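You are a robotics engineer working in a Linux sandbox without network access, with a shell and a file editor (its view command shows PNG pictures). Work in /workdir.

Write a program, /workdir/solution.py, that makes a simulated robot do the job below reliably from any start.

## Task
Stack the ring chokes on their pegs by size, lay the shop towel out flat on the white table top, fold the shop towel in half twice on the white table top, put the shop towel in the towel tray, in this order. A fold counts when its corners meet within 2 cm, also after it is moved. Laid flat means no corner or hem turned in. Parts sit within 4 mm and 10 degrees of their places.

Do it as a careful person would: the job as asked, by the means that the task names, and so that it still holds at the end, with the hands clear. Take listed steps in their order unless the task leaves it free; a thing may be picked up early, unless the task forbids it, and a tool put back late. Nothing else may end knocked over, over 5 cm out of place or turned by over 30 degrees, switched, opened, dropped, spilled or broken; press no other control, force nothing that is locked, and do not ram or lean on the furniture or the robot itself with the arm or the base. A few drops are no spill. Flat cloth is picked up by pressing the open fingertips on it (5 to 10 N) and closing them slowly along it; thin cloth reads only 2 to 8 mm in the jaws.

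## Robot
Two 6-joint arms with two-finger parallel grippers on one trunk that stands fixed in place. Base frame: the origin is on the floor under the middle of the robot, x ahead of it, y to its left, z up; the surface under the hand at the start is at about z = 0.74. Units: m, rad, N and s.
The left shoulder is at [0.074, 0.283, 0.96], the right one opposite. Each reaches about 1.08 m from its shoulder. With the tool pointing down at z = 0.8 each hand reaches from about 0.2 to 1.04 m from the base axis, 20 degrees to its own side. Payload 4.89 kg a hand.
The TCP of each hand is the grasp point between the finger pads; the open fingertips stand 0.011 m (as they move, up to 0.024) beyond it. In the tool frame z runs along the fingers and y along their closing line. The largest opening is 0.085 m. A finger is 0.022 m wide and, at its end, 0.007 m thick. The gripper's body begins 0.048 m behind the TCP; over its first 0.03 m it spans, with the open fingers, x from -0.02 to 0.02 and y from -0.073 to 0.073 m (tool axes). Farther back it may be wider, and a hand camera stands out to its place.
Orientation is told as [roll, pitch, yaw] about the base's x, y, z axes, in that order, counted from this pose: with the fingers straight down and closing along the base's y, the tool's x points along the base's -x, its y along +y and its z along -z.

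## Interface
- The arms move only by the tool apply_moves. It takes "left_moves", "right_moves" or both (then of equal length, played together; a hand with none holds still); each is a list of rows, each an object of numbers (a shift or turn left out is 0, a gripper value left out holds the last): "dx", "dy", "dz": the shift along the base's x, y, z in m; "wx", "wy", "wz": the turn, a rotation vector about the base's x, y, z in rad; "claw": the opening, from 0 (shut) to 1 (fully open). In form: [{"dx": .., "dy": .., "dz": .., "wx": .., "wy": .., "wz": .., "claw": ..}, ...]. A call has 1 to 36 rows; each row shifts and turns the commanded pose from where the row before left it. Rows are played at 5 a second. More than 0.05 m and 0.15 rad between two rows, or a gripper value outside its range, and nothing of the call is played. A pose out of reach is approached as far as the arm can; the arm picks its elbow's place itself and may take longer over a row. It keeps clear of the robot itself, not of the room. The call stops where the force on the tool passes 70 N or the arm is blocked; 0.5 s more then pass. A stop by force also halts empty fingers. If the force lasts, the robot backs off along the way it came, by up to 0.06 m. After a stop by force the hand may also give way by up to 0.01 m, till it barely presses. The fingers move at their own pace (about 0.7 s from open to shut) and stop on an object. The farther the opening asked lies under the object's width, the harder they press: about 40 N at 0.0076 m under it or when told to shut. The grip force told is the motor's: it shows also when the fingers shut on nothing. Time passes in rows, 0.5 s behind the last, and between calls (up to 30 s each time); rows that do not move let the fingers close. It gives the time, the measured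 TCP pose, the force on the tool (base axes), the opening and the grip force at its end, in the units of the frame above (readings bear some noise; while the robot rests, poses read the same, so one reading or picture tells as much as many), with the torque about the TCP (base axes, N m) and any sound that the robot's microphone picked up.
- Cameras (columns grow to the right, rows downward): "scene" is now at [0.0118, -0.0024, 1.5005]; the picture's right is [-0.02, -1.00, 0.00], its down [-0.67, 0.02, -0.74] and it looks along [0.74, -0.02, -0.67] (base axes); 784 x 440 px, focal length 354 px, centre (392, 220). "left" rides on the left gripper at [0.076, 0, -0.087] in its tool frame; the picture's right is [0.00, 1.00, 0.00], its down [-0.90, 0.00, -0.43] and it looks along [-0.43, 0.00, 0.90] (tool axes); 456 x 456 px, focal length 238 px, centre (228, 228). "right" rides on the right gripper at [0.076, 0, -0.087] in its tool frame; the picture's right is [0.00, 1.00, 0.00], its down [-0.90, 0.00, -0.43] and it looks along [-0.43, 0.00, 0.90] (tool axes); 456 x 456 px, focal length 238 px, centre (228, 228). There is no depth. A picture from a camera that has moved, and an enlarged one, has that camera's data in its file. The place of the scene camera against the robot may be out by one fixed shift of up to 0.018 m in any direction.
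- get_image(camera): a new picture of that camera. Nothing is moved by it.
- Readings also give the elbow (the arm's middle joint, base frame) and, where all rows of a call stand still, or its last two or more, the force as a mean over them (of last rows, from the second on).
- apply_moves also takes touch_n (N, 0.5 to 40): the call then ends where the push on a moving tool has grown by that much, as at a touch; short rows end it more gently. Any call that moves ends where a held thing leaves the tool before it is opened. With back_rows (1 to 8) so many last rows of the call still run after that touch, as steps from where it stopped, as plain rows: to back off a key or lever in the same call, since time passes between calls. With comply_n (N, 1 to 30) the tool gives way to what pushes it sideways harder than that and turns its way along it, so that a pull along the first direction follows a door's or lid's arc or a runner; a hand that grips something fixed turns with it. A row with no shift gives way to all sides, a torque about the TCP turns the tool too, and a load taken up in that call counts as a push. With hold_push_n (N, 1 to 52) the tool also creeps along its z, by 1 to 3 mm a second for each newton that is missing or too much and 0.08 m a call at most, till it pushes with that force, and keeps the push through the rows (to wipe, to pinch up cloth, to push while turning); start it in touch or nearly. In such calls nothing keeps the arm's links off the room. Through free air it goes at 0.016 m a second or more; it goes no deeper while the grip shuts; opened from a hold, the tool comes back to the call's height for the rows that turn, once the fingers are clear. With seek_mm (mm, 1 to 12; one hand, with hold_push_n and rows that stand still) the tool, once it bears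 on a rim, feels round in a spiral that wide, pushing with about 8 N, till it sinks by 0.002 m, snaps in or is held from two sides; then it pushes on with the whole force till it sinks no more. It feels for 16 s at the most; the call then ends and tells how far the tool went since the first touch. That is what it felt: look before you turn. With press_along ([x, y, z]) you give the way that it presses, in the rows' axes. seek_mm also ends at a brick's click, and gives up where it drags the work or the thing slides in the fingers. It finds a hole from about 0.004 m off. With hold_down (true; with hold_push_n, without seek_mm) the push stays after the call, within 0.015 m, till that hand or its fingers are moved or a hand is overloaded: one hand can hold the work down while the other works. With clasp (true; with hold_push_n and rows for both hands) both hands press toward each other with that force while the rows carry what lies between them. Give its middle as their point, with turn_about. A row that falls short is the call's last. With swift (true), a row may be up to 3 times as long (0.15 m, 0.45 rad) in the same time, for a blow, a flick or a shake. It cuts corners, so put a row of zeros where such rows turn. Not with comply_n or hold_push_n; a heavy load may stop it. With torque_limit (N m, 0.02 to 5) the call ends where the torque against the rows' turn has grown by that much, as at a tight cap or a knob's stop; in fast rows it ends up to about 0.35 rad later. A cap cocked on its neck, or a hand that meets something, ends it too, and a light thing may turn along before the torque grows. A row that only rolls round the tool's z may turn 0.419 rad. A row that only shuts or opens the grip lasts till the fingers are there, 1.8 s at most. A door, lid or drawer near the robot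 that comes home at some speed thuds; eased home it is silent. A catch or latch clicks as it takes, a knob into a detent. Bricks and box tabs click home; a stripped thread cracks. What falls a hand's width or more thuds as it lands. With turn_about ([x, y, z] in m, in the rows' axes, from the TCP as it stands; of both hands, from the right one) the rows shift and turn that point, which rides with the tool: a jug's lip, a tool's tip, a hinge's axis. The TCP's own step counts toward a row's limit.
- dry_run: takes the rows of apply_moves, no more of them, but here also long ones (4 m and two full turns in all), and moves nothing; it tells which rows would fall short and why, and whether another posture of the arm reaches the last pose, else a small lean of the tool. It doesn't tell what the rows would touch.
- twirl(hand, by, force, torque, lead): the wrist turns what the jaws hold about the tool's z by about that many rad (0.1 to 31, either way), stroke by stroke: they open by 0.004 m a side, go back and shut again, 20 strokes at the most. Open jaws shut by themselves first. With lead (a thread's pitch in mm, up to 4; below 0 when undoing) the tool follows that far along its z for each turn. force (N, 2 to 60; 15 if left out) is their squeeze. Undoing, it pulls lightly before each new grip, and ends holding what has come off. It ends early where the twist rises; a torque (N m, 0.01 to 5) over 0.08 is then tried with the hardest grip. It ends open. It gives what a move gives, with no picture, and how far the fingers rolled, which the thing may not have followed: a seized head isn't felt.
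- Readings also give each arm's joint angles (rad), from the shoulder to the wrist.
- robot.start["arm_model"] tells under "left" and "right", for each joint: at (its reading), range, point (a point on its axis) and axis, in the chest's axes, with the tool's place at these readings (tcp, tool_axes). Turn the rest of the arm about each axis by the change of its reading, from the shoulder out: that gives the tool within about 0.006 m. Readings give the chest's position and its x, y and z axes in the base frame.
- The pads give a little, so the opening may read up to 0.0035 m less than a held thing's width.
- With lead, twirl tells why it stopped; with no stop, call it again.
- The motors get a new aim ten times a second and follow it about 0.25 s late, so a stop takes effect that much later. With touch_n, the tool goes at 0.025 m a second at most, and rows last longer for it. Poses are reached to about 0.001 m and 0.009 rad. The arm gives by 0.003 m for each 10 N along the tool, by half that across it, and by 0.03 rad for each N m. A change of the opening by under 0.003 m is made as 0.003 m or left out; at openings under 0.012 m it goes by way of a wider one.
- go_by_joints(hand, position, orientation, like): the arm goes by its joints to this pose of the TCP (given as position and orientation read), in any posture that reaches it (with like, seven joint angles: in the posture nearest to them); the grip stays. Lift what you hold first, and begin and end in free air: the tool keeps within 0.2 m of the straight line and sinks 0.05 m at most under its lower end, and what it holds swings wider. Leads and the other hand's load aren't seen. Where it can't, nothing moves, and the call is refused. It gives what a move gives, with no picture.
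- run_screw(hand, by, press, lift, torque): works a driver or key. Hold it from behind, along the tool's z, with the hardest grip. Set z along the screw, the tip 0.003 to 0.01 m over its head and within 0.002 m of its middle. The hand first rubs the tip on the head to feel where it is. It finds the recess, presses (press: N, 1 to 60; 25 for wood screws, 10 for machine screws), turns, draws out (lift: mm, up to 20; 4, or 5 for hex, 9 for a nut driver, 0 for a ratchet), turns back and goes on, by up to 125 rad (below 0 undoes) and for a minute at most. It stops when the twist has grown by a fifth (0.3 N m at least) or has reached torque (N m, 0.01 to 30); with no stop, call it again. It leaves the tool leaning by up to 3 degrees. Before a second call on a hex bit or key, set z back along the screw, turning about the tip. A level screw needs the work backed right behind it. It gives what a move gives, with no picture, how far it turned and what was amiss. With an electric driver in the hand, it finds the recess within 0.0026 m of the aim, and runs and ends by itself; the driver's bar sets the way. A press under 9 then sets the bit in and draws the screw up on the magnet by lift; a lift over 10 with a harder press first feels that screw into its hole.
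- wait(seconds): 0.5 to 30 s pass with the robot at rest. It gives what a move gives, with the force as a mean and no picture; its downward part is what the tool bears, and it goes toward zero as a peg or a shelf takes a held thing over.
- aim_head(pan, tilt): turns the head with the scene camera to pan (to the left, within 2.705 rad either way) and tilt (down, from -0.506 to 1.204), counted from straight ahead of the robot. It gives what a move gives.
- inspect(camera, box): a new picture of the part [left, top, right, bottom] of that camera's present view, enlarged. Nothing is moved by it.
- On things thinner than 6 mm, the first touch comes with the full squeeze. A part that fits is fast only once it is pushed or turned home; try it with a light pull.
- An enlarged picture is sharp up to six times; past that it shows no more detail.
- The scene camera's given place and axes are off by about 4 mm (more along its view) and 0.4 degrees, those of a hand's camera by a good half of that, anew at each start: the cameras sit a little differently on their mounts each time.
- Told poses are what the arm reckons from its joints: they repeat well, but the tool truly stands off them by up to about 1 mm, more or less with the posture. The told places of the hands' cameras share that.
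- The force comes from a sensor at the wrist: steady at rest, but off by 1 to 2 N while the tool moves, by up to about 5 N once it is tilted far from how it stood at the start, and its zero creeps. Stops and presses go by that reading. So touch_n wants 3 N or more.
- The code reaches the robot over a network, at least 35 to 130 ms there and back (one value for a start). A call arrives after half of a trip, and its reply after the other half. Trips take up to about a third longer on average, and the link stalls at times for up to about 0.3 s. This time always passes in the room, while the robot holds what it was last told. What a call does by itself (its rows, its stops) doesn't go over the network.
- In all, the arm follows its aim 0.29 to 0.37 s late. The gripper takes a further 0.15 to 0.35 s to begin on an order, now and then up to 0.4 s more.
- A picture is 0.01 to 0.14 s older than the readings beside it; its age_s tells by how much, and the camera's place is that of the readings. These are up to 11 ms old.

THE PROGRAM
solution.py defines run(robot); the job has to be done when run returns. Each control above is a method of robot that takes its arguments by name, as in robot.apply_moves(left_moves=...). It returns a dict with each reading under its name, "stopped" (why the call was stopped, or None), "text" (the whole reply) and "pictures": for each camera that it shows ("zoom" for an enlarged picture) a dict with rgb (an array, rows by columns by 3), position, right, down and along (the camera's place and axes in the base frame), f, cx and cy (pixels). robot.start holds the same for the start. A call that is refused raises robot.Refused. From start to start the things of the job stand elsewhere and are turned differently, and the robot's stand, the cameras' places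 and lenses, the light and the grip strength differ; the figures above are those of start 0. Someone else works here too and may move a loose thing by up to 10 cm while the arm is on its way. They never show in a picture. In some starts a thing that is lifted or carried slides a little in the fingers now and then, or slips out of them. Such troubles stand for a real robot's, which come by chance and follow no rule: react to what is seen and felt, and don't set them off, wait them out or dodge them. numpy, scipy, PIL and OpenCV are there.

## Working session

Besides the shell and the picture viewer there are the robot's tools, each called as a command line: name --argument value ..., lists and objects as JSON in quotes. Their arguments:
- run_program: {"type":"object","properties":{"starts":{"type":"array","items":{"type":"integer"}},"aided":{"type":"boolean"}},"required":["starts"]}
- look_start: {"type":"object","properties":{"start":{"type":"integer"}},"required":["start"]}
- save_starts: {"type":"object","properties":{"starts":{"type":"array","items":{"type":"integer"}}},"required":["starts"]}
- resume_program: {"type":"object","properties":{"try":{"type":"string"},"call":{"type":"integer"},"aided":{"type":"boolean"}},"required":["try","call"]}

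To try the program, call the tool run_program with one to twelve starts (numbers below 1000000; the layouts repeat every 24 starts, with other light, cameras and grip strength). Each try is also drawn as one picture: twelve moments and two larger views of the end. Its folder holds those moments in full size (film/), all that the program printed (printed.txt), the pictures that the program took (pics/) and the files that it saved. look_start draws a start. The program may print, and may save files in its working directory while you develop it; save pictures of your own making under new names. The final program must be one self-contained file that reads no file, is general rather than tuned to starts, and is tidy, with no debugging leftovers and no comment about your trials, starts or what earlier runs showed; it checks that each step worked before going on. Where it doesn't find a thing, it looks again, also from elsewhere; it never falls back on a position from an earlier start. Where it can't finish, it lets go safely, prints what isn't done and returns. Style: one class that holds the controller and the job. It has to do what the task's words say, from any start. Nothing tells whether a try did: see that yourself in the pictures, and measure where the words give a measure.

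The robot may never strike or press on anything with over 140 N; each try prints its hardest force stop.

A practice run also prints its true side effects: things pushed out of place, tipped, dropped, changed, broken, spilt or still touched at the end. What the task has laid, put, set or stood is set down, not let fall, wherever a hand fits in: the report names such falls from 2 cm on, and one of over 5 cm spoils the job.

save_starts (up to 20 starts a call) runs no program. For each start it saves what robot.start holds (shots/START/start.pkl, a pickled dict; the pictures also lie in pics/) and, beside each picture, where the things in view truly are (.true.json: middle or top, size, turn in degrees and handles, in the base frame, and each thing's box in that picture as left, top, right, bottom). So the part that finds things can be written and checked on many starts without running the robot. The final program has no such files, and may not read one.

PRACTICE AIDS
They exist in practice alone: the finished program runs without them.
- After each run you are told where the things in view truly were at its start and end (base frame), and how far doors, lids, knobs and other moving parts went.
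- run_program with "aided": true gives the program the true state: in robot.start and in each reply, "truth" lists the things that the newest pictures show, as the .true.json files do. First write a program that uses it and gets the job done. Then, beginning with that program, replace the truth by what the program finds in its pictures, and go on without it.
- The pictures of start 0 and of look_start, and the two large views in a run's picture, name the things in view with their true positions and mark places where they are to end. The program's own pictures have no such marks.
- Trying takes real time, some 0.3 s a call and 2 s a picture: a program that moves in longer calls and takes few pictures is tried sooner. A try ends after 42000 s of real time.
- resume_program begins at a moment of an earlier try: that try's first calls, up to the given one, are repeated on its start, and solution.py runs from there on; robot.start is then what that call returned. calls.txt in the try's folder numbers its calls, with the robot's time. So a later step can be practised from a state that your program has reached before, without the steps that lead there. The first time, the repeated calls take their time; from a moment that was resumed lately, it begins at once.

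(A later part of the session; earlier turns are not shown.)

```bash
cd /workdir && cat dev/p_head.py dev/p_core.py
```

```text
"""Stack the ring chokes on their pegs, lay the shop towel flat, fold it twice, put it in the tray.

A pose is (x, y, z, yaw, lean_x, lean_y): the TCP, the turn about the vertical, and the lean of
the fingers away from straight down, as a horizontal vector whose length is the angle.
Pictures are read by colour relative to the white table top, which cancels shadows and casts.
"""
from types import SimpleNamespace

import cv2
import numpy as np
from scipy import ndimage, optimize
from scipy.spatial.transform import Rotation

HANDS = ("left", "right")
ROW_KEYS = ("dx", "dy", "dz", "wx", "wy", "wz")
SIDE = {"left": 1, "right": -1}
PARK = {"left": (0.50, 0.42, 1.02), "right": (0.46, -0.55, 1.02)}
DOWN = [0, 0, -1]
AHEAD = np.array([1.0, 0.0])
FULL_OPENING = 0.085
TIP = 0.024                                    # shut fingertips beyond the TCP
FINGER = 0.007                                 # a fingertip's thickness
PAD_GIVE = 0.0013                              # how far the hand goes on before a light touch is felt
TABLE_HEIGHT = 0.74                            # first guess; it is measured by touch
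BOARD_THICKNESS = 0.018
CHOKE_NAMES = ("small", "medium", "large")
CHOKE_RADIUS = (0.0173, 0.0222, 0.0274)
CHOKE_HEIGHT = (0.013, 0.016, 0.018)
TOWEL_LENGTH, TOWEL_WIDTH = 0.458, 0.348
TRAY_HEIGHT = 0.035
OVERHANG = 0.017                               # of a hem past the table's edge, to be taken by its faces
BITE = 0.021                                   # cloth between the pads
MARGIN = 0.020                                 # along a hem, from the corner to the pads' middle
HEM_LEAN = 0.95
HEM_OPENING = 0.05
LOOSE = 0.02                                   # the opening that lets a hem slide out
# Trailing hanging cloth onto a surface: (part of the way, part of the height).
TRAIL = ((0.015, 1.01), (0.14, 0.93), (0.26, 0.85), (0.57, 0.56), (0.86, 0.2), (0.965, 0.045), (1, 0))
# Carrying a hem over a fold: (part of the way, height over the fold's radius, lean).
ARCH = ((0.01, 0.03, 0.9), (0.25, 0.55, 0.45), (0.48, 0.93, 0), (0.63, 0.79, 0), (0.78, 0.53, 0), (0.93, 0.2, 0), (1, 0, 0))


def unit(v):
    return np.asarray(v, float) / np.linalg.norm(v)


def heading(angle):
    return np.array([np.cos(angle), np.sin(angle)])


def bearing(v):
    return np.arctan2(v[1], v[0])


def left_of(v):
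    return np.array([-v[1], v[0]])


def turned(v, angle):
    return np.cos(angle) * np.asarray(v) + np.sin(angle) * left_of(v)


def gap(a, b):
    return float(np.linalg.norm(np.subtract(a, b)))


def disc(radius):
    size = 2 * int(round(radius)) + 1
    return cv2.getStructuringElement(cv2.MORPH_ELLIPSE, (size, size))


def morph(mask, operation, radius):
    return cv2.morphologyEx(mask.astype(np.uint8), operation, disc(radius)) > 0


def blobs(mask, least=1):
    """The connected parts of a mask with at least so many cells, largest first."""
    labels, _ = ndimage.label(mask)
    sizes = np.bincount(labels.ravel())[1:]
    return [labels == i + 1 for i in np.argsort(-sizes) if sizes[i] >= least]


def turn_of(pose):
    return Rotation.from_rotvec([pose[5], -pose[4], 0]) * Rotation.from_rotvec([0, 0, pose[3]])


def finger_axis(pose):
    return turn_of(pose).apply([0, 0, -1])


def tip_length(opening):
    """How far the fingertips stand beyond the TCP at an opening."""
    return TIP - 0.057 + np.sqrt(0.057 ** 2 - (opening / 2 - 0.0065) ** 2)


def pose_at(point, yaw, lean=(0, 0), beyond=TIP):
    """The pose that puts the spot `beyond` the TCP at a point."""
    pose = np.r_[point, yaw, lean].astype(float)
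    pose[:3] -= beyond * finger_axis(pose)
    return pose


def project(pic, points):
    local = (np.asarray(points) - pic.position) @ pic.axes.T
    return pic.centre + pic.f * local[..., :2] / np.maximum(local[..., 2:], 1e-3)


def rays(pic, pixels):
    local = (np.asarray(pixels, float) - pic.centre) / pic.f
    return local @ pic.axes[:2] + pic.axes[2]


def on_level(pic, pixels, z):
    """Where the rays through some pixels meet the height z."""
    ray = rays(pic, pixels)
    return pic.position + ray * (z - pic.position[2]) / np.minimum(ray[..., 2:], -1e-3)


def read(image, pixels):
    """An image's values at a 2-D array of pixels; NaN outside of it."""
    return cv2.remap(image.astype(np.float32), (pixels - 0.5).astype(np.float32), None,
                     cv2.INTER_LINEAR, borderValue=(np.nan,) * 4)


def top_view(pic, middle, half, z, cell):
    """A picture's colours redrawn on a level grid, whose first index runs along x."""
    counts = np.round(np.broadcast_to(half, 2) / cell).astype(int)
    steps = [np.arange(-n, n + 1) * cell for n in counts]
    xy = np.stack(np.meshgrid(*steps, indexing="ij"), -1) + np.asarray(middle)[:2]
    colours = read(pic.colours, project(pic, np.dstack([xy, np.full(xy.shape[:2], z)])))
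    return SimpleNamespace(xy=xy, cell=cell, colours=colours)


def cell_values(view, grid, points):
    """The values of a top view's grid at some points."""
    index = (np.asarray(points)[..., :2] - view.xy[0, 0]) / view.cell
    return ndimage.map_coordinates(grid.astype(float), np.moveaxis(np.atleast_2d(index), -1, 0),
                                   order=1, mode="nearest")


def is_table(colours, tolerance=0.06):
    return (np.hypot(colours[..., 0], colours[..., 1]) < tolerance) & (colours[..., 2] > -0.95)


def is_copper(colours):
    return (colours[..., 0] > 0.33) & (colours[..., 1] > 0.22)


def is_wood(colours):
    red, yellow = colours[..., 0], colours[..., 1]
    return (yellow > 0.14) & (red > 0.3 * yellow) & (red < 1.05 * yellow) & (red < 0.33)


def is_red(colours):
    return (colours[..., 0] > 0.33) & (colours[..., 1] < 0.3 * colours[..., 0])


def is_blue(colours):
    return (colours[..., 0] < -0.11) & (colours[..., 1] < -0.11)


def cloth_mask(view):
    """The cells of a top view that show the towel: red squares, pale stripes and a pale hem."""
    red, yellow = view.colours[..., 0], view.colours[..., 1]
    squares = morph(is_red(view.colours), cv2.MORPH_OPEN, 0.002 / view.cell)
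    parts = blobs(morph(squares, cv2.MORPH_CLOSE, 0.009 / view.cell), 0.004 / view.cell ** 2)
    if not parts:
        return squares & False
    tinted = (red > 0.07) & (yellow < 0.07) & morph(parts[0], cv2.MORPH_DILATE, 0.012 / view.cell)
    cloth = morph(morph(parts[0] | tinted, cv2.MORPH_CLOSE, 0.002 / view.cell), cv2.MORPH_OPEN, 0.002 / view.cell)
    return ndimage.binary_fill_holes(blobs(cloth)[0])


def outline_of(view, mask):
    """A mask's outline, anticlockwise, as points one millimetre apart."""
    contour = max(cv2.findContours(mask.astype(np.uint8), cv2.RETR_EXTERNAL, cv2.CHAIN_APPROX_NONE)[0], key=len)
    points = ndimage.gaussian_filter1d(view.xy[contour[:, 0, 1], contour[:, 0, 0]], 1, axis=0, mode="wrap")
    if cv2.contourArea(points.astype(np.float32), oriented=True) < 0:
        points = points[::-1]
    points = np.vstack([points, points[0]])
    run = np.r_[0, np.cumsum(np.linalg.norm(np.diff(points, axis=0), axis=1))]
    return np.transpose([np.interp(np.arange(0, run[-1], 0.001), run, part) for part in points.T])


def stretch(outline, index, first, last):
    """The part of an outline from `first` to `last` metres past one of its points."""
    return outline.take(index + np.linspace(first * 1000, last * 1000, 20).round().astype(int), axis=0, mode="wrap")


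def direction(points):
    """The way that a run of points takes."""
    way = np.linalg.svd(points - points.mean(axis=0))[2][0]
    return way * np.sign(way @ (points[-1] - points[0]))


def missing_tip(outline, index):
    """How far a corner falls short of where its two sides would meet."""
    sides = [stretch(outline, index, 0.025 * way, 0.085 * way) for way in (-1, 1)]
    normals = np.array([left_of(direction(side)) for side in sides])
    if abs(np.linalg.det(normals)) < 0.7:
        return np.inf
    tip = np.linalg.solve(normals, [normal @ side.mean(axis=0) for normal, side in zip(normals, sides)])
    inside = cv2.pointPolygonTest(outline.astype(np.float32), tuple(map(float, tip)), True)
    return max(0.0, -inside)


class Job:
    def __init__(self, robot):
        self.robot = robot
        self.now = robot.start
        self.table_z = TABLE_HEIGHT
        self.table = None                      # (near, right) and (far, left) corner of the top
        self.mount = {camera: np.zeros(6) for camera in HANDS + ("scene",)}
        self.white = {}
        self.scene = robot.start["pictures"]["scene"]
        self.hand_view = {hand: self.camera_in_tool(hand) for hand in HANDS}
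        self.overview = None
        self.pegs = None
        self.board = None
        self.towel_spot = None

    # ---------------------------------------------------------------- moving

    def pose(self, hand):
        turn = Rotation.from_euler("xyz", self.now[f"{hand}_orientation"])
        axis = turn.apply([0, 0, -1])
        lean = axis[:2] * np.arccos(np.clip(-axis[2], -1, 1)) / max(np.hypot(*axis[:2]), 1e-9)
        yaw = (turn_of(np.r_[0, 0, 0, 0, lean]).inv() * turn).as_rotvec()[2]
        return np.r_[self.now[f"{hand}_position"], yaw, lean]

    def tip(self, hand):
        return self.pose(hand)[:3] + TIP * finger_axis(self.pose(hand))

    def opening(self, hand):
        return self.now[f"{hand}_gripper_width"]

    def force(self, hand):
        return np.array(self.now[f"{hand}_force"])

    def play(self, rows, **options):
        """Play rows for one or both hands; returns why they were stopped, or None."""
        for first in range(0, max(map(len, rows.values())), 36):
            calls = {f"{hand}_moves": part[first:first + 36] for hand, part in rows.items()}
            self.now = self.robot.apply_moves(**calls, **options)
            if self.now["stopped"]:
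                return self.now["stopped"]
        return None

    def move(self, paths, step=0.048, opening=None, rest=1, **options):
        """Lead the hands together through their poses; returns why they were stopped, or None."""
        legs = {hand: np.vstack([self.pose(hand), path]) for hand, path in paths.items()}
        spans = np.array([np.diff(leg, axis=0) for leg in legs.values()])
        turns = np.abs(spans[..., 3]) + np.linalg.norm(spans[..., 4:], axis=-1)
        needed = np.maximum(np.linalg.norm(spans[..., :3], axis=-1) / step, turns / 0.145)
        marks = np.r_[0, np.cumsum(np.maximum(np.ceil(needed.max(axis=0)), 1))]
        rows = {}
        for hand, leg in legs.items():
            poses = np.array([np.interp(np.arange(marks[-1] + 1), marks, part) for part in leg.T]).T
            shifts = [np.r_[b[:3] - a[:3], (turn_of(b) * turn_of(a).inv()).as_rotvec()]
                      for a, b in zip(poses, poses[1:])] + [np.zeros(6)] * rest
            rows[hand] = [dict(zip(ROW_KEYS, map(float, shift))) for shift in shifts]
            if opening is not None:
                rows[hand][0]["claw"] = min(1.0, opening / FULL_OPENING)
        return self.play(rows, **options)

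    def grip(self, hands, opening):
        return self.play({hand: [{"claw": min(1.0, opening / FULL_OPENING)}] for hand in hands})

    def shifted(self, hand, shift):
        return self.pose(hand) + np.r_[shift, 0, 0, 0]

    def settle_at(self, hand, pose):
        """Bring the hand exactly to a pose that it is already close to."""
        for _ in range(3):
            if gap(self.pose(hand)[:3], pose[:3]) < 0.0004:
                break
            self.move({hand: [pose]})

    def spare_reach(self, hand, pose):
        """How much farther the arm could stretch at a pose; below zero it is out of reach."""
        model = self.robot.start["arm_model"][hand]
        points, normal = np.array(model["point"]), unit(model["axis"][1])
        links = np.diff(points[[1, 3, 4]], axis=0)
        arm = np.linalg.norm(links - np.outer(links @ normal, normal), axis=1).sum()
        sideways = (points[5] - points[0]) @ normal
        axis = finger_axis(pose)
        wrist = pose[:3] - (points[5][2] - model["tcp"][2]) * axis
        wrist = wrist - self.robot.start["chest position"] - points[0]
        plane = bearing(wrist) - np.arcsin(sideways / np.hypot(*wrist[:2]))
        normal = np.r_[left_of(heading(plane)), 0]
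        wrist = wrist - sideways * normal - gap(points[6][:2], points[5][:2]) * unit(np.cross(axis, normal))
        return arm - 0.003 - np.linalg.norm(wrist)

    def outward(self, hand, point):
        return unit(np.asarray(point)[:2] - self.robot.start["arm_model"][hand]["point"][0][:2])

    def within_reach(self, hand, pose, direction=None):
        """The pose, leaned about the fingertips just enough to be reached; None if it can't be."""
        pose = np.asarray(pose, float)
        tip = pose[:3] + TIP * finger_axis(pose)
        direction = self.outward(hand, tip) if direction is None else direction
        for angle in np.arange(0, 0.9, 0.03):
            leaned = pose_at(tip, pose[3], pose[4:] + angle * direction)
            if self.spare_reach(hand, leaned) > 0:
                return leaned
        return None

    def travel(self, goals, opening=None, height=0.10):
        """Go to poses by way of a safe height of the fingertips over the table."""
        paths = {}
        for hand, goal in goals.items():
            ends = np.array([self.pose(hand), goal], float)
            ends[:, 2] = np.maximum(ends[:, 2], self.table_z + height + TIP)
            ends = [self.within_reach(hand, end) for end in ends]
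            if any(end is None for end in ends):
                raise RuntimeError(f"{np.round(goal[:3], 2)} is out of the {hand} hand's reach")
            paths[hand] = ends + [goal]
        return self.move(paths, opening=opening)

    def park(self, hands=HANDS):
        away = {hand: np.r_[PARK[hand], self.pose(hand)[3], 0, 0]
                for hand in hands if gap(self.pose(hand)[:3], PARK[hand]) > 0.02}
        if away:
            self.travel(away)

    # ---------------------------------------------------------------- looking

    def camera_in_tool(self, hand):
        told = self.robot.start["pictures"][hand]
        back = Rotation.from_euler("xyz", self.robot.start[f"{hand}_orientation"]).inv()
        return SimpleNamespace(
            position=back.apply(told["position"] - np.array(self.robot.start[f"{hand}_position"])),
            axes=back.apply([told["right"], told["down"], told["along"]]),
            f=told["f"], centre=np.array([told["cx"], told["cy"]]), shape=told["rgb"].shape)

    @staticmethod
    def mounted(told, mount):
        """A picture's camera, corrected by a shift and a turn in its own axes."""
        axes = np.array([told["right"], told["down"], told["along"]])
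        return SimpleNamespace(position=told["position"] + mount[:3] @ axes,
                               axes=Rotation.from_rotvec(mount[3:]).as_matrix() @ axes,
                               f=told["f"], centre=np.array([told["cx"], told["cy"]]), told=told)

    def develop(self, camera, told):
        """A picture with its corrected camera and its (red, yellow, light) relative to the table."""
        pic = self.mounted(told, self.mount[camera])
        logs = np.log(told["rgb"].astype(np.float32) + 4)
        colours = np.dstack([logs[..., 0] - logs[..., 1], logs[..., 1] - logs[..., 2], logs.max(axis=2)])
        colours = cv2.GaussianBlur(colours, (0, 0), 1.0)
        pixels = np.stack(np.meshgrid(*(np.arange(0, n, 3) for n in colours.shape[1::-1])), -1)
        spots = on_level(pic, pixels, self.table_z)[..., :2]
        low, high = self.table if self.table is not None else ((0.6, -0.5), (1.1, 0.5))
        seen = colours[::3, ::3][((spots > low) & (spots < high)).all(axis=-1)]
        white = self.white.get(camera, np.array([0.1, 0.1, 4.7]))
        near = np.hypot(*(seen[:, :2] - white[:2]).T) < (0.05 if camera in self.white else 0.2)
        seen = seen[near & (seen[:, 2] > white[2] - 0.6)]
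        if len(seen) > 1000:
            counts, reds, yellows = np.histogram2d(seen[:, 0], seen[:, 1], bins=24)
            i, j = np.unravel_index(ndimage.gaussian_filter(counts, 1).argmax(), counts.shape)
            white = np.median(seen[np.hypot(seen[:, 0] - reds[i], seen[:, 1] - yellows[j]) < 0.04], axis=0)
            self.white[camera] = white
        pic.colours = colours - white.astype(np.float32)
        return pic

    def look(self, camera, points):
        """An enlarged picture of the part of a camera's view that holds some points."""
        if camera == "scene":
            lens, shape = self.mounted(self.scene, self.mount[camera]), self.scene["rgb"].shape
        else:
            fixed, pose = self.hand_view[camera], self.pose(camera)
            lens = SimpleNamespace(position=pose[:3] + turn_of(pose).apply(fixed.position), f=fixed.f,
                                   axes=turn_of(pose).apply(fixed.axes), centre=fixed.centre)
            shape = fixed.shape
        pixels, size = project(lens, points), np.array(shape[1::-1])
        span = size * np.clip((np.ptp(pixels, axis=0) / size).max(), 1 / 6, 1)
        corner = np.clip((pixels.min(axis=0) + pixels.max(axis=0) - span) / 2, 0, size - span)
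        reply = self.robot.inspect(camera=camera, box=[int(v) for v in np.r_[corner, corner + span]])
        return self.develop(camera, reply["pictures"]["zoom"])

    def look_around(self, camera, middle, half, z=None):
        corners = np.asarray(middle)[:2] + half * np.array([[1, 1], [1, -1], [-1, 1], [-1, -1]])
        return self.look(camera, np.c_[corners, np.full(4, self.table_z if z is None else z)])

    def find_table(self, pic):
        view = top_view(pic, (0.9, 0), (0.6, 1.1), self.table_z, 0.004)
        parts = blobs(morph(is_table(view.colours, 0.035), cv2.MORPH_OPEN, 4), 5000)
        if not parts:
            return None
        top = morph(parts[0], cv2.MORPH_CLOSE, 8)
        bounds = []
        for axis in (0, 1):
            values = np.ma.array(view.xy[..., axis], mask=~top)
            bounds.append([np.percentile(values.min(axis=axis).compressed(), 35),
                           np.percentile(values.max(axis=axis).compressed(), 65)])
        return np.array(bounds).T

    def face_table(self):
        """Turn the head to the table and find the edges of its top."""
        self.park()
        for pan in (0.0, -0.4, 0.4):
            self.now = self.robot.aim_head(pan=pan, tilt=0.75)
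            self.now = self.robot.wait(seconds=0.5)
            self.scene = self.robot.get_image(camera="scene")["pictures"]["scene"]
            self.table = self.find_table(self.develop("scene", self.scene))
            if self.table is not None:
                return
        raise RuntimeError("the white table top was not found")

    def survey(self):
        """With the hands out of the way, a top view of the whole table."""
        self.park()
        middle, half = self.table.mean(axis=0), np.ptp(self.table, axis=0) / 2
        pic = self.look_around("scene", middle, half)
        self.overview = self.table_view(pic, middle, half, self.table_z + 0.008, 0.002)
        return pic

    def table_view(self, pic, middle, half, z, cell):
        """A top view in which all that lies beyond the table's edges is blank."""
        view = top_view(pic, middle, half, z, cell)
        below = on_level(pic, project(pic, np.dstack([view.xy, np.full(view.xy.shape[:2], z)])), self.table_z)
        inside = (below[..., :2] > self.table[0] + 0.004) & (below[..., :2] < self.table[1] - 0.004)
        view.colours[~inside.all(axis=-1)] = np.nan
        return view

    def free_spot(self, hand, near, radius):
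        """The bare spot of the table nearest to a point that the hand reaches with ease."""
        view = self.overview
        room = ndimage.distance_transform_edt(np.pad(is_table(view.colours), 1))[1:-1, 1:-1] * view.cell
        spots, room = view.xy[::4, ::4].reshape(-1, 2), room[::4, ::4].ravel()
        cost = np.linalg.norm(spots - near[:2], axis=1) + 30 * np.maximum(radius - room, 0)
        for spot in spots[np.argsort(cost)]:
            beside_pegs = self.pegs and min(gap(spot, peg.xy) for peg in self.pegs) < 0.11
            if not beside_pegs and self.spare_reach(hand, np.r_[spot, self.table_z + 0.15, 0, 0, 0]) > 0.02:
                return spot
        raise RuntimeError("there is no free spot on the table")

    def feel_table(self, near):
        spot = self.free_spot("left", near, 0.06)
        self.travel({"left": pose_at(np.r_[spot, self.table_z + 0.03], 0)}, opening=0.02)
        if not self.move({"left": [self.shifted("left", (0, 0, -0.06))]}, step=0.004, touch_n=4):
            raise RuntimeError("the table was not felt where it was seen")
        self.table_z = self.pose("left")[2] - tip_length(self.opening("left")) + 0.0003
```

```bash
cd /workdir && cat dev/p_towel.py
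```

```text
    # ---------------------------------------------------------------- seeing the towel

    @staticmethod
    def towel_in(view):
        """The towel in a top view, with its corners: near left, near right, far right, far left."""
        mask = cloth_mask(view)
        if not mask.any():
            return None
        outline = outline_of(view, mask)
        box = cv2.boxPoints(cv2.minAreaRect(outline.astype(np.float32)))
        angle = (bearing(box[1] - box[0]) + np.pi / 4) % (np.pi / 2) - np.pi / 4
        indices = [int((outline @ heading(angle + np.pi * (3 + 2 * k) / 4)).argmax()) for k in range(4)]
        corners = outline[indices]
        return SimpleNamespace(view=view, mask=mask, outline=outline, indices=indices, corners=corners,
                               sides=np.linalg.norm(np.roll(corners, -1, axis=0) - corners, axis=1),
                               area=mask.sum() * view.cell ** 2, middle=view.xy[mask].mean(axis=0))

    def see_towel(self, height=0.002):
        """Look at the towel where it last lay; look over the whole table if it isn't all there."""
        for _ in range(3):
            if self.towel_spot is not None:
                pic = self.look_around("scene", self.towel_spot, 0.31)
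                towel = self.towel_in(top_view(pic, self.towel_spot, 0.31, self.table_z + height, 0.001))
                if towel and np.abs(towel.outline - self.towel_spot).max() < 0.3:
                    self.towel_spot = towel.middle
                    return towel
            middle, half = self.table.mean(axis=0), np.ptp(self.table, axis=0) / 2 + 0.05
            towel = self.towel_in(top_view(self.look_around("scene", middle, half), middle, half, self.table_z, 0.002))
            self.towel_spot = (towel.outline.min(axis=0) + towel.outline.max(axis=0)) / 2 if towel else None
        raise RuntimeError("the shop towel was not found")

    @staticmethod
    def shape_errors(towel, length, width):
        """How far an outline is from a rectangle: in its sides, at its corners and along its hems."""
        hull = cv2.convexHull(towel.outline.astype(np.float32))
        return SimpleNamespace(
            sides=towel.sides - (width, length, width, length), area=towel.area / (length * width),
            tips=np.array([missing_tip(towel.outline, index) for index in towel.indices]),
            dent=max(cv2.pointPolygonTest(hull, tuple(map(float, point)), True) for point in towel.outline[::5]))

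    def lies_flat(self, towel):
        errors = self.shape_errors(towel, TOWEL_LENGTH, TOWEL_WIDTH)
        print("  shape", np.round(errors.sides * 1000), round(errors.area, 3), np.round(errors.tips * 1000), round(errors.dent * 1000), self.vs_towel(towel))  # DEV
        return (-0.012 < errors.sides.min() and errors.sides.max() < 0.025 and errors.area > 0.98
                and errors.tips.max() < 0.01 and errors.dent < 0.025)

    def see_tray(self):
        """The tray's middle, the way of its long side and its half sizes."""
        middle, half = self.table.mean(axis=0), np.ptp(self.table, axis=0) / 2
        pic = self.look_around("scene", middle, half)
        foot, rim = (self.table_view(pic, middle, half, self.table_z + height, 0.002) for height in (0, TRAY_HEIGHT))
        parts = blobs(morph(is_blue(foot.colours) & is_blue(rim.colours), cv2.MORPH_CLOSE, 3), 1500)
        if not parts:
            raise RuntimeError("the towel tray was not found")
        box = cv2.boxPoints(cv2.minAreaRect(rim.xy[parts[0]].astype(np.float32))).astype(float)
        short, long = sorted((box[1] - box[0], box[2] - box[1]), key=np.linalg.norm)
        return SimpleNamespace(middle=box.mean(axis=0), along=unit(long) * np.sign(long[0]), corners=box,
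                               half=np.array([np.linalg.norm(long), np.linalg.norm(short)]) / 2)

    def see_workplace(self):
        """Find the tray and the table's near edge in front of the free room beside it."""
        self.park()
        self.tray = self.see_tray()
        middle, half = np.array([self.table[0, 0], self.lane(0.2)]), np.array([0.03, 0.3])
        view = top_view(self.look_around("scene", middle, half), middle, half, self.table_z, 0.0005)
        yellow = np.nanmedian(view.colours[..., 1], axis=1)
        self.edge = view.xy[np.flatnonzero(yellow > yellow.max() / 2)[-1], 0, 0] + view.cell / 2

    def feel_edge(self):
        """Touch the table's edge with a lower finger, beside the tray, where no cloth hangs."""
        y = self.tray.corners[:, 1].max()
        self.travel({"right": self.hem_pose("right", (self.edge - 0.012, y), -0.01)}, opening=HEM_OPENING, height=0.06)
        if not self.move({"right": [self.shifted("right", (0.025, 0, 0))]}, step=0.002, touch_n=3):
            raise RuntimeError("the table's edge was not felt where it was seen")
        self.felt_edge = self.pose("right")[0] - self.hem_pose("right", (0, y), 0)[0] - PAD_GIVE
        print("  felt", round(self.felt_edge, 4), round(self.edge, 4), self.force("right"))  # DEV
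        self.move({"right": [self.shifted("right", (-0.01, 0, 0))]}, rest=0)

    def lane(self, half_width):
        """Where, across the table, both hands best work on something so wide, clear of the peg board."""
        return min(0.0, self.board.middle[1] - self.board.half[1] - half_width - 0.035)

    # ---------------------------------------------------------------- sliding cloth

    def reaching(self, hand, pose, direction=None):
        reached = self.within_reach(hand, pose, direction)
        if reached is None:
            raise RuntimeError(f"{np.round(pose[:3], 2)} is out of the {hand} hand's reach")
        return reached

    def drag(self, spots, pivot, stages):
        """Press fingertips on the towel and slide it so that a pivot passes (place, turn) stages.

        Two hands press with shut fingers; one hand alone spreads its fingers, to steer the cloth.
        """
        opening = 0 if len(spots) > 1 else FULL_OPENING
        places, turns = np.array([pivot] + [place for place, _ in stages]), [0] + [turn for _, turn in stages]
        rows = np.maximum(np.linalg.norm(np.diff(places, axis=0), axis=1) / 0.015, np.abs(np.diff(turns)) / 0.07)
        marks = np.r_[0, np.cumsum(np.ceil(rows + 1e-6))]
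        steps = np.transpose([np.interp(np.arange(marks[-1] + 1), marks, part) for part in (*places.T, turns)])
        paths = {}
        for hand, spot in spots.items():
            yaw, lean = -SIDE[hand] * np.pi / 2 * (not opening) - turns[-1] / 2, (0, 0)
            tips = [(np.r_[step[:2] + turned(spot - pivot, step[2]), self.table_z + 0.005], yaw + step[2]) for step in steps]
            for tip in tips:
                lean = self.reaching(hand, pose_at(*tip, lean))[4:]
            paths[hand] = np.array([pose_at(*tip, lean, tip_length(max(opening, 0.013))) for tip in tips])
        self.park([hand for hand in HANDS if hand not in spots])
        self.travel({hand: self.reaching(hand, path[0] + (0, 0, 0.03, 0, 0, 0)) for hand, path in paths.items()},
                    opening=opening, height=0.07)
        self.move({hand: path[:1] for hand, path in paths.items()}, step=0.01, rest=0)
        press = dict(hold_push_n=5, press_along=DOWN)
        self.play({hand: [{}] * 6 for hand in spots}, **press)
        print("  press", self.state(spots), [round(self.force(h)[2], 1) for h in spots])  # DEV
        for _ in range(3):
            done = min(np.linalg.norm((path - self.pose(hand)) * (1, 1, 0, 0.1, 0, 0), axis=1).argmin()
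                       for hand, path in paths.items())
            for hand, path in paths.items():
                path[:, 2] = self.pose(hand)[2]
            if "left the tool" not in (self.move({hand: path[done:] for hand, path in paths.items()}, rest=2, **press) or ""):
                break
        print("  slid", self.state(spots), self.now["stopped"])  # DEV
        self.move({hand: [self.reaching(hand, self.shifted(hand, (0, 0, 0.03)))] for hand in spots}, step=0.015, rest=0)
        self.park()

    @staticmethod
    def inside(towel, depth):
        """The points of the towel that lie at least so far within its outline."""
        return towel.view.xy[ndimage.distance_transform_edt(towel.mask) * towel.view.cell > depth]

    def turn_towel(self, towel, turn, depth):
        """Turn the towel on the table, with the hands pressed on it near two opposite corners."""
        middle, inner = towel.corners.mean(axis=0), self.inside(towel, depth)
        radius = np.linalg.norm(towel.outline - middle, axis=1).max()
        room = np.array([self.edge + radius + 0.015, self.lane(radius - 0.025)])
        spots = {hand: inner[np.linalg.norm(inner - towel.corners[corner], axis=1).argmin()]
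                 for hand, corner in zip(HANDS, (0, 2) if turn < 0 else (3, 1))}
        depth_after = -min(turned(corner - middle, turn)[0] for corner in towel.corners)
        self.drag(spots, middle, [(room, 0), (room, 0.6 * turn), ((self.edge + depth_after + 0.015, room[1]), turn)])

    @staticmethod
    def facing(towel, side):
        """The turn that brings a side (0 near, 1 right, 2 far, 3 left) round to face the robot."""
        way = towel.corners[side] - towel.corners[(side + 1) % 4]
        return (np.pi / 2 - bearing(way) + np.pi + 0.8) % (2 * np.pi) - np.pi - 0.8

    @staticmethod
    def hem_spots(towel):
        """Where the left and the right hand take the near hem."""
        hem = np.roll(towel.outline, -towel.indices[0], axis=0)[:(towel.indices[1] - towel.indices[0]) % len(towel.outline)]
        way = unit(towel.corners[1] - towel.corners[0])
        return [hem[np.argsort(np.abs(hem @ way - mark))[:12]].mean(axis=0)
                for mark in towel.corners[:2] @ way + (MARGIN, -MARGIN)]

    def bring_hem_over(self, height, overhang=OVERHANG, y=None):
        """Tow the towel by its near corners till they stand out past the table's edge."""
        for _ in range(4):
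            towel = self.see_towel(height)
            ends = self.hem_spots(towel)
            print("  ends", np.round(np.ravel(ends) * 1000), self.vs_towel(towel))  # DEV
            if all(abs(self.edge - overhang - end[0]) < 0.006 for end in ends):
                return towel
            inward = -left_of(unit(ends[0] - ends[1]))
            inner = self.inside(towel, 0.016)
            inner = inner[(inner - ends[0]) @ inward > overhang + 0.014]
            spots = {hand: inner[np.linalg.norm(inner - end - 0.035 * inward, axis=1).argmin()]
                     for hand, end in zip(HANDS, ends)}
            middle, lane = np.mean(ends, axis=0), self.lane(gap(*ends) / 2 + MARGIN) if y is None else y
            lane = np.clip(middle[1], lane - 0.03, lane) if middle[0] > self.edge else middle[1]
            self.drag(spots, middle, [((self.edge - overhang + 0.002, lane), -bearing(inward))])
        raise RuntimeError("the shop towel could not be slid to the table's edge")

    # ---------------------------------------------------------------- holding cloth

    def holds_cloth(self):
        return all(0.0003 < self.opening(hand) < 0.02 for hand in HANDS)

    def hem_pose(self, hand, spot, height):
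        """The open hand, leaned to take a hem, with its lower fingertip at some height over a spot."""
        middle = np.r_[spot, self.table_z + height] + HEM_OPENING / 2 * np.array([np.cos(HEM_LEAN), 0, np.sin(HEM_LEAN)])
        return pose_at(middle, -SIDE[hand] * np.pi / 2, (HEM_LEAN, 0), tip_length(HEM_OPENING))

    def shut_from_above(self):
        """Shut the leaned jaws while the lower fingertips keep their places."""
        rows, goals = {}, {}
        for hand in HANDS:
            before = self.opening(hand)
            shift = (-before / 2 * np.array([np.cos(HEM_LEAN), 0, np.sin(HEM_LEAN)])
                     - finger_axis(self.pose(hand)) * (TIP - tip_length(before)))
            goals[hand] = [self.shifted(hand, shift)]
            rows[hand] = [dict(zip(ROW_KEYS, map(float, shift / 6)), claw=float(width / FULL_OPENING))
                          for width in np.linspace(before, 0, 7)[1:]]
        if self.play(rows):
            self.move(goals, step=0.01)
        self.grip(HANDS, 0)

    def take_hem(self, towel, thinnest=0.0003, thickest=0.02):
        """Lift the overhanging hem on the lower fingers and shut the upper ones on it; tells whether both hold it."""
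        def poses(*marks):
            return {hand: [self.hem_pose(hand, (self.felt_edge + x, spot[1]), height) for x, height in marks]
                    for hand, spot in zip(HANDS, self.hem_spots(towel))}

        self.travel({hand: path[0] for hand, path in poses((-0.04, -0.03)).items()}, opening=HEM_OPENING, height=0.06)
        if not self.move(poses((-0.005, -0.03), (-0.004, 0.005), (self.P.get('deep', 0.003), 0.008)), step=0.008):
            self.shut_from_above()
            print("  take", self.state(HANDS), self.vs_towel())  # DEV
            if all(thinnest < self.opening(hand) < thickest for hand in HANDS):
                return True
        self.grip(HANDS, HEM_OPENING / 2)
        self.move({hand: [self.shifted(hand, (-0.04, 0, 0.01))] for hand in HANDS}, step=0.01, rest=0)
        self.park()
        return False

    def lead(self, paths, step=0.03, rest=1):
        """Lead the fingertips through (spot, height, lean) marks, leaning more where the reach asks for it."""
        poses = {}
        for hand, marks in paths.items():
            yaw = -SIDE[hand] * np.pi / 2
            poses[hand] = np.array([self.reaching(hand, pose_at(np.r_[spot, self.table_z + height], yaw, (lean, 0)), AHEAD)
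                                    for spot, height, lean in marks])
            poses[hand][:, 2] += (LOOSE / 2 + FINGER) * np.sin(poses[hand][:, 4])
        return not self.move(poses, step=step, rest=rest) and self.holds_cloth()

    def let_go(self, height, way=1, rise=0.0):
        """Loosen the jaws and stroke on over the hem, away from the robot or towards it, so that it lies down."""
        spots = {hand: self.tip(hand)[:2] + way * self.P.get('stroke', 0.028) * AHEAD for hand in HANDS}
        self.grip(HANDS, LOOSE)
        self.lead({hand: [(spot, height + up, self.pose(hand)[4]) for up in (rise, 0.05)] for hand, spot in spots.items()},
                  step=0.008, rest=0)
        self.park()

    def put_down(self):
        print("  put down", self.state(HANDS))  # DEV
        self.lead({hand: [(np.maximum(self.tip(hand)[:2], (self.edge + 0.2, -1)), 0.02, 0)] for hand in HANDS})
        self.let_go(0.02)

    # ---------------------------------------------------------------- laying the towel flat

    def span(self):
        return gap(self.tip("left")[:2], self.tip("right")[:2])

    @staticmethod
    def abreast(marks, y, span):
        """The paths of two hands that hold a hem across the table, from (x, height, lean) marks."""
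        return {hand: [((x, y + side * span / 2), height, lean) for x, height, lean in marks] for hand, side in SIDE.items()}

    def raise_hem(self, slack):
        """Lift the held hem off the table's edge and bring the fingers upright."""
        marks = [(self.edge + 0.005, 0.025, 0.8), (self.edge + 0.03, 0.08, 0)]
        return self.lead(self.abreast(marks, (self.tip("left") + self.tip("right"))[1] / 2, self.span() - slack))

    def draw_taut(self):
        """Part the hands till the hem between them is just taut; tells whether both still hold it."""
        def pull():
            self.play({hand: [{}] * 3 for hand in HANDS})
            return (self.force("right") - self.force("left")) @ across / 2

        def part(distance, **options):
            self.move({hand: [self.shifted(hand, side * distance / 2 * across)] for hand, side in SIDE.items()},
                      step=0.0025, rest=0, **options)

        across = np.r_[unit((self.tip("left") - self.tip("right"))[:2]), 0]
        slack = np.clip(pull(), -1, 1)
        for _ in range(6):
            part(TOWEL_LENGTH + 0.02 - self.span(), touch_n=3)
            tension = pull() - slack
            print("  taut", round(self.span(), 4), round(tension, 1), round(slack, 1))  # DEV
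            if tension > 1.2 or not self.holds_cloth() or self.span() > TOWEL_LENGTH + 0.015:
                break
        part(-np.clip(0.006 * np.log(max(tension, 1.5) / 1.5), 0, 0.02))
        return self.holds_cloth()

    def spread_towel(self):
        """Hang the towel from its two near corners and trail it onto the table, away from the robot."""
        if not self.take_hem(self.bring_hem_over(0.002)):
            return
        if not (self.raise_hem(0.005) and self.draw_taut()):
            return self.put_down()
        span, y = self.span(), self.lane(self.span() / 2 + MARGIN)
        drop = (TOWEL_LENGTH if span < TOWEL_WIDTH else TOWEL_WIDTH) - BITE
        end = self.edge + drop + (0.004 if span < TOWEL_WIDTH else 0.05)
        start = self.edge - 0.05
        held = self.lead(self.abreast([(self.edge + 0.04, drop + 0.04, 0), (start, drop + 0.04, 0)], y, span), step=0.04, rest=3)
        marks = [(start + part * drop, height * drop + 0.012, 0) for part, height in TRAIL] + [(end, 0.005, 0)]
        if not (held and self.lead(self.abreast(marks, y, span))):
            return self.put_down()
        self.look_around("scene", (0.85, y), 0.27); print("  laid", self.state(HANDS), self.vs_towel())  # DEV
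        self.let_go(0.005)

    def lay_flat(self):
        """Spread the towel till it is seen to lie flat, with its long sides pointing away."""
        for _ in range(self.P.get('passes', 6)):
            towel = self.see_towel()
            if self.lies_flat(towel):
                return towel
            if towel.area > 0.8 * TOWEL_LENGTH * TOWEL_WIDTH and towel.sides[[0, 2]].sum() > towel.sides[[1, 3]].sum():
                self.turn_towel(towel, self.facing(towel, 1), 0.025)
            self.spread_towel()
        towel = self.see_towel(); print("FLAT?", self.lies_flat(towel))  # DEV
        return towel

    # ---------------------------------------------------------------- folding

    def fold(self, layers):
        """Lay the near corners on the far ones; tells whether they were carried over."""
        height = 0.002 * layers
        towel = self.bring_hem_over(height)
        if not self.take_hem(towel, thickest=0.0015 + 0.0013 * layers):
            return False
        starts = np.array([self.tip(hand)[:2] for hand in HANDS])
        sides = towel.corners[:1:-1] - towel.corners[:2]
        if layers > 1:
            sides[0] = unit(sides[0] + 2 * sides[1]) * np.linalg.norm(sides[1])
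        lengths = np.linalg.norm(sides, axis=1, keepdims=True)
        ends = starts + sides * (1 - (2 * BITE + self.P.get('short', 0.008)) / lengths)
        across = np.array([[0.5], [-0.5]]) * unit(ends[0] - ends[1])
        ends = ends.mean(axis=0) + across * (gap(*starts) + self.P.get('stretch', 0.004))
        starts = starts + across * self.P.get('stretch', 0.004)
        print("  plan", np.round(np.r_[lengths.ravel(), ends.ravel(), towel.corners.ravel(), self.felt_edge - self.edge] * 1000))  # DEV
        top = 0.002 + 0.006 * layers
        paths = {hand: [(start + part * (end - start), top + rise * gap(start, end) / 2, lean) for part, rise, lean in ARCH]
                 for hand, start, end in zip(HANDS, starts, ends)}
        if not self.lead(paths):
            self.put_down()
            return False
        self.look_around("scene", towel.corners[2:].mean(axis=0), 0.22); print("  over", self.state(HANDS), self.vs_towel())  # DEV
        self.let_go(top, rise=self.P.get('rise%d' % layers, 0))
        return True

    # ---------------------------------------------------------------- filling the tray

    def slide_tray(self, y):
        """Push the tray across the table, with the right hand's spread fingers, till its middle is at y."""
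        for _ in range(3):
            tray = self.see_tray()
            shift = y - tray.middle[1]
            print("  tray", np.round(np.r_[tray.middle, tray.half, bearing(tray.along)] * 1000), self.vs_tray())  # DEV
            if abs(shift) < 0.012:
                return tray
            way = np.sign(shift) * left_of(tray.along)
            touch = tray.middle - way * (tray.half[1] + 0.011)
            start, end, clear = (pose_at(np.r_[spot, self.table_z + 0.018], bearing(left_of(tray.along)), beyond=tip_length(FULL_OPENING))
                                 for spot in (touch - 0.015 * way, touch + (0, shift), touch + (0, shift) - 0.01 * way))
            self.travel({"right": start + (0, 0, 0.03, 0, 0, 0)}, opening=FULL_OPENING, height=0.07)
            self.move({"right": [start, end, clear]}, step=0.012, rest=0)
            self.park()
        raise RuntimeError("the towel tray could not be slid to its place")

    def put_in_tray(self, goal):
        """Take the folded towel by its near side and trail it into the tray, towards the robot."""
        packet = self.bring_hem_over(0.006, self.P.get('over3', OVERHANG), goal[1])
        tray = self.slide_tray(packet.outline[:, 1].min() - 0.035 - self.tray.half[1])
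        if not self.take_hem(packet):
            return False
        drop, span = packet.sides[1] - BITE, self.span() + self.P.get('stretch3', 0.003)
        y = (self.tip("left") + self.tip("right"))[1] / 2
        far = tray.middle[0] + tray.half[0] - 0.035
        held = (self.raise_hem(-0.003) and self.lead(self.abreast([(self.edge + 0.1, drop + 0.065, 0)], y, span), rest=0))
        if self.P.get('flip'):
            near = tray.middle[0] - tray.half[0] + 0.03
            held = held and self.lead(self.abreast([(near, drop + 0.065, 0)], tray.middle[1], span), step=0.02, rest=4)
            marks = [(near + part * drop, height * drop + 0.016, 0) for part, height in TRAIL] + [(near + drop + 0.02, 0.016, 0)]
        else:
            held = held and self.lead(self.abreast([(far, drop + 0.06, 0.55)], tray.middle[1], span), step=0.02, rest=4)
            marks = [(far - part * drop, height * drop + 0.012, 0.55 - 0.15 * part) for part, height in TRAIL] + [(far - drop - 0.005, 0.012, 0.4)]
        self.look_around("scene", tray.middle, 0.2, 0.82); print("  hang", self.state(HANDS), self.vs_towel())  # DEV
        if not (held and self.lead(self.abreast(marks, tray.middle[1], span), step=0.012)):
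            self.put_down()
            return False
        self.look_around("scene", tray.middle, 0.17); print("  over", self.state(HANDS), self.vs_towel())  # DEV
        self.let_go(marks[-1][1], 1 if self.P.get('flip') else -1, rise=0.012)
        return True
```

```bash
cd /workdir && cat dev/p_dev.py dev/x7.py dev/x_quick.py dev/m_all.py
```

```text
# DEV section
import builtins, time
_log = open('log.txt', 'w')
np.set_printoptions(precision=4, suppress=True, linewidth=200, legacy='1.25')
def print(*a): builtins.print(*a, file=_log, flush=True)
class Spy:
    def __init__(s, robot):
        s.r = robot; s.start = robot.start; s.truth = robot.start.get('truth'); s.Refused = robot.Refused; s.n = 0; s.pics = 0
    def __getattr__(s, k):
        f = getattr(s.r, k)
        def g(**a):
            r = f(**a); s.n += 1
            if r.get('truth') is not None and k in ('inspect', 'get_image'): s.truth = r['truth']
            if k == 'apply_moves':
                for l in r['text'].split('\n'):
                    if 'out of reach' in l or 'sound' in l or 'clear' in l or 'blocked' in l or 'left the tool' in l: print('   !', s.n, l[:200])
            return r
        return g
def vs_truth(self, p):
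    T = [t for t in self.robot.truth or [] if 'choke' in t['name']]
    if not T: return ''
    t = min(T, key=lambda t: gap(t['centre'], p))
    return f"{t['name'][0]}{np.round((p - t['centre']) * 1000, 1)} tilt {t['tilt']}"
Job.vs_truth = vs_truth
def _tw(self): return next((t for t in self.robot.truth or [] if t['name'] == 'shop towel'), None)
def vs_towel(self, towel=None):
    t = _tw(self)
    if not t: return ''
    C = np.array(t['own_corners'])
    if towel is None:
        D = np.linalg.norm(C[:, None, :2] - C[None, :, :2], axis=-1)
        return f"open {t['lies_open']} maxgap {D.max() * 1000:.0f} " + str(np.round(C * 1000).astype(int).tolist()).replace(' ', '')
    return f"open {t['lies_open']} " + self.vs_points(towel.corners)
def vs_points(self, P):
    t = _tw(self)
    if not t: return ''
    C = np.array(t['own_corners']); out = []
    for p in P:
        c = C[np.linalg.norm(C[:, :2] - p, axis=1).argmin()]; out.append(np.round(np.r_[c[:2] - p, c[2] - .741] * 1000).astype(int).tolist())
    return 'true-seen ' + str(out).replace(' ', '')
def state(self, hs):
    return f"t{self.now['t']:.0f} n{self.robot.n} " + ' '.join(f"{h[0]}:w{self.opening(h)*1000:.1f} {str(np.round(self.tip(h)*1000).astype(int).tolist()).replace(' ', '')} lean{np.hypot(*self.pose(h)[4:]):.2f}" for h in hs)
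Job.vs_towel = vs_towel; Job.vs_points = vs_points; Job.state = state; Job.P = {}
def vs_tray(self):
    t = next((t for t in self.robot.truth or [] if t['name'] == 'towel tray' and 'centre' in t), None) or next((t for t in self.robot.truth or [] if t['name'] == 'towel tray'), None)
    return t and f"{t.get('centre', t.get('top'))} {t.get('yaw')}"
Job.vs_tray = vs_tray
V = {0: dict(spin=1), 1: dict(spin=0, over3=.026), 2: dict(spin=1, flip=1, rise1=.012, rise2=.012), 3: dict(spin=0, over3=.026, flip=1, rise2=.012),
     4: dict(spin=1, over3=.02, rise2=.02), 5: dict(spin=0, over3=.032, rise1=.012, rise2=.012), 6: dict(spin=1, over3=.02, stroke=.02, rise2=.012), 7: dict(spin=0, over3=.022, stroke=.02),
     8: dict(spin=1, deep=.006, rise2=.012), 9: dict(spin=0, over3=.026, deep=.006, rise2=.02), 15: dict(spin=1, rise2=.012, stretch=.007), 17: dict(spin=0, over3=.03, flip=1, rise2=.012, stretch=.007)}
def run(robot):
    T = time.time()
    job = Job(Spy(robot))
    try:
        n = quick_setup(job); job.P = dict(passes=4, **V[n]); print(V[n])
        job.see_workplace(); job.feel_edge(); job.park(); print('edge', job.edge, job.tray.middle, job.tray.half, job.state([]), time.time() - T)
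        towel = job.lay_flat(); print('FLAT', job.state([]), job.vs_towel())
        for _ in range(2):
            if job.fold(1): break
        piece = show(job, 'F1', 0.004)
        job.turn_towel(piece, job.facing(piece, 1), 0.035)
        piece = show(job, 'T1', 0.004)
        for _ in range(2):
            if job.fold(2): break
        packet = show(job, 'F2', 0.006)
        middle, goal = packet.corners.mean(axis=0), np.array([job.edge + 0.11, job.lane(0) + 0.07])
        turn = job.facing(packet, 0) + job.P['spin'] * np.pi
        job.drag({'right': middle}, middle, [(middle, turn), (goal, turn)])
        show(job, 'T2', 0.006)
        for _ in range(2):
            if job.put_in_tray(goal): break
        job.look_around('scene', (0.8, -0.2), 0.17); print('IN', job.state([]), job.vs_towel(), 'top', _tw(job)['top_z'])
        job.slide_tray(job.tray.middle[1])
        job.look_around('scene', job.tray.middle, 0.17); print('END', job.state([]), job.vs_towel(), 'top', _tw(job)['top_z'])
    except RuntimeError as e:
        print('ERR', e); builtins.print('ERR', e)
    print('end', job.now['t'], time.time() - T, job.robot.n)

def start_no(job):
    M={0.68195853: 0, 0.55486599: 1, 0.61155852: 2, 0.57885576: 3, 0.56176049: 4, 0.55285867: 5, 0.5183513: 6, 0.54235302: 7, 0.67415687: 8, 0.64956822: 9, 0.63737033: 10, 0.57556285: 11, 0.69096143: 12, 0.61746569: 13, 0.67575349: 14, 0.57746182: 15, 0.55845132: 16, 0.55236207: 17, 0.59376589: 18, 0.53375754: 19, 0.52436469: 20, 0.60935282: 21, 0.51826973: 22, 0.5137521: 23}
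    s=job.robot.start; k=s['left_position'][0]+s['right_position'][0]*1e-4
    return M[min(M,key=lambda a:abs(a-k))]
def quick_setup(s):
    """calibrate, then move the rings out of the lane by truth"""
    n = start_no(s); dy = 0.05 if n in (15, 17, 23) else 0
    s.face_table(); s.table_z = 0.74; s.calibrate(s.survey())
    s.table = s.find_table(s.develop('scene', s.scene))
    s.board = SimpleNamespace(middle=np.array([.92, .235 + dy]), across=np.array([1., 0]), half=np.array([.04, .1]))
    spots = [np.array([x, y + dy]) for y in (0.48, 0.42, 0.36, 0.3) for x in (0.63, 0.69, 0.75, 0.81, 0.87, 0.93)]
    for _ in range(3):
        s.survey()
        R = [t for t in s.robot.truth if 'choke' in t['name']]; P = [np.array(t['centre']) for t in R]
        if all(c[1] > 0.175 + dy for c in P): break
        for i, t in enumerate(R):
            c = P[i]
            if c[1] > 0.175 + dy: continue
            size = CHOKE_NAMES.index(t['name'].split()[0])
            spot = max((p for p in spots if not (p[0] > 0.84 and p[1] < 0.38 + dy)), key=lambda p: min(.064, min(gap(p, q[:2]) for q in P)))
            g = s.grasp_pose(c, size, np.pi / 2 if c[0] < .83 or c[1] < .09 + dy else 0.0)
            s.travel({'left': g + (0, 0, .03, 0, 0, 0)}, opening=2 * CHOKE_RADIUS[size] + 0.012, height=0.04)
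            s.move({'left': [g]}); s.grip(['left'], 0)
            e = np.r_[spot, g[2] + 0.004, g[3:]]
            s.move({'left': [g + (0, 0, .035, -0, 0, 0), np.r_[0.78, g[1], g[2] + .035, g[3:]], e + (0, 0, .035, 0, 0, 0), e]}); s.grip(['left'], 2 * CHOKE_RADIUS[size] + 0.008)
            P[i] = np.r_[spot, c[2]]
    return n
def show(job, tag, height):
    job.park(); t = job.see_towel(height)
    print(tag, job.state([]), job.vs_towel(), 'top', _tw(job) and _tw(job)['top_z'])
    return t

def start_no(job):
    M={0.68195853: 0, 0.55486599: 1, 0.61155852: 2, 0.57885576: 3, 0.56176049: 4, 0.55285867: 5, 0.5183513: 6, 0.54235302: 7, 0.67415687: 8, 0.64956822: 9, 0.63737033: 10, 0.57556285: 11, 0.69096143: 12, 0.61746569: 13, 0.67575349: 14, 0.57746182: 15, 0.55845132: 16, 0.55236207: 17, 0.59376589: 18, 0.53375754: 19, 0.52436469: 20, 0.60935282: 21, 0.51826973: 22, 0.5137521: 23}
    s=job.robot.start; k=s['left_position'][0]+s['right_position'][0]*1e-4
    return M[min(M,key=lambda a:abs(a-k))]
def show(job, tag, height):
    job.park(); t = job.see_towel(height); job.look_around('scene', t.middle, 0.16 if tag != 'F1' else 0.25)
    print(tag, job.state([]), job.vs_towel(), 'seen', np.round(t.corners * 1000).astype(int).tolist(), 'top', _tw(job) and _tw(job)['top_z'])
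    return t
def run(robot):
    T = time.time()
    job = Job(Spy(robot)); n = start_no(job)
    job.P = dict(passes=7, end='hems' if n % 2 else 'crease')
    try:
        job.face_table()
        job.survey()
        job.feel_table(np.array([0.72, 0.15])); print('table', job.table.ravel(), job.table_z)
        job.calibrate(job.survey()); print({k: np.round(v * 1000, 1) for k, v in job.mount.items()}, job.now['t'], time.time() - T)
        job.table = job.find_table(job.develop('scene', job.scene)); print(job.table.ravel())
        job.find_pegs(); print(job.board, job.pegs, job.now['t'], time.time() - T)
        try: job.stack_chokes()
        except RuntimeError as e: print('ERR', e)
        print('RINGS', job.state([]), time.time() - T)
        for _ in range(3):
            towel = job.lay_flat()
            print('FLAT', job.state([]), time.time() - T)
            if job.fold_lengthwise(towel) is not None: break
            job.park()
        else: raise RuntimeError('fold1')
        for _ in range(3):
            strip = show(job, 'F1', 0.004)
            if job.fold_across(strip) is not None: break
        else: raise RuntimeError('fold2')
        for _ in range(3):
            packet = show(job, 'F2', 0.006)
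            tray = job.see_tray(); print('tray', tray.middle, tray.along, tray.half)
            if job.put_in_tray(packet, tray): break
        job.park(); job.look_around('scene', tray.middle, 0.17); print('END', job.vs_towel(), _tw(job))
    except RuntimeError as e:
        print('ERR', e); builtins.print('ERR', e)
    print('end', job.now['t'], time.time() - T, job.robot.n)
```

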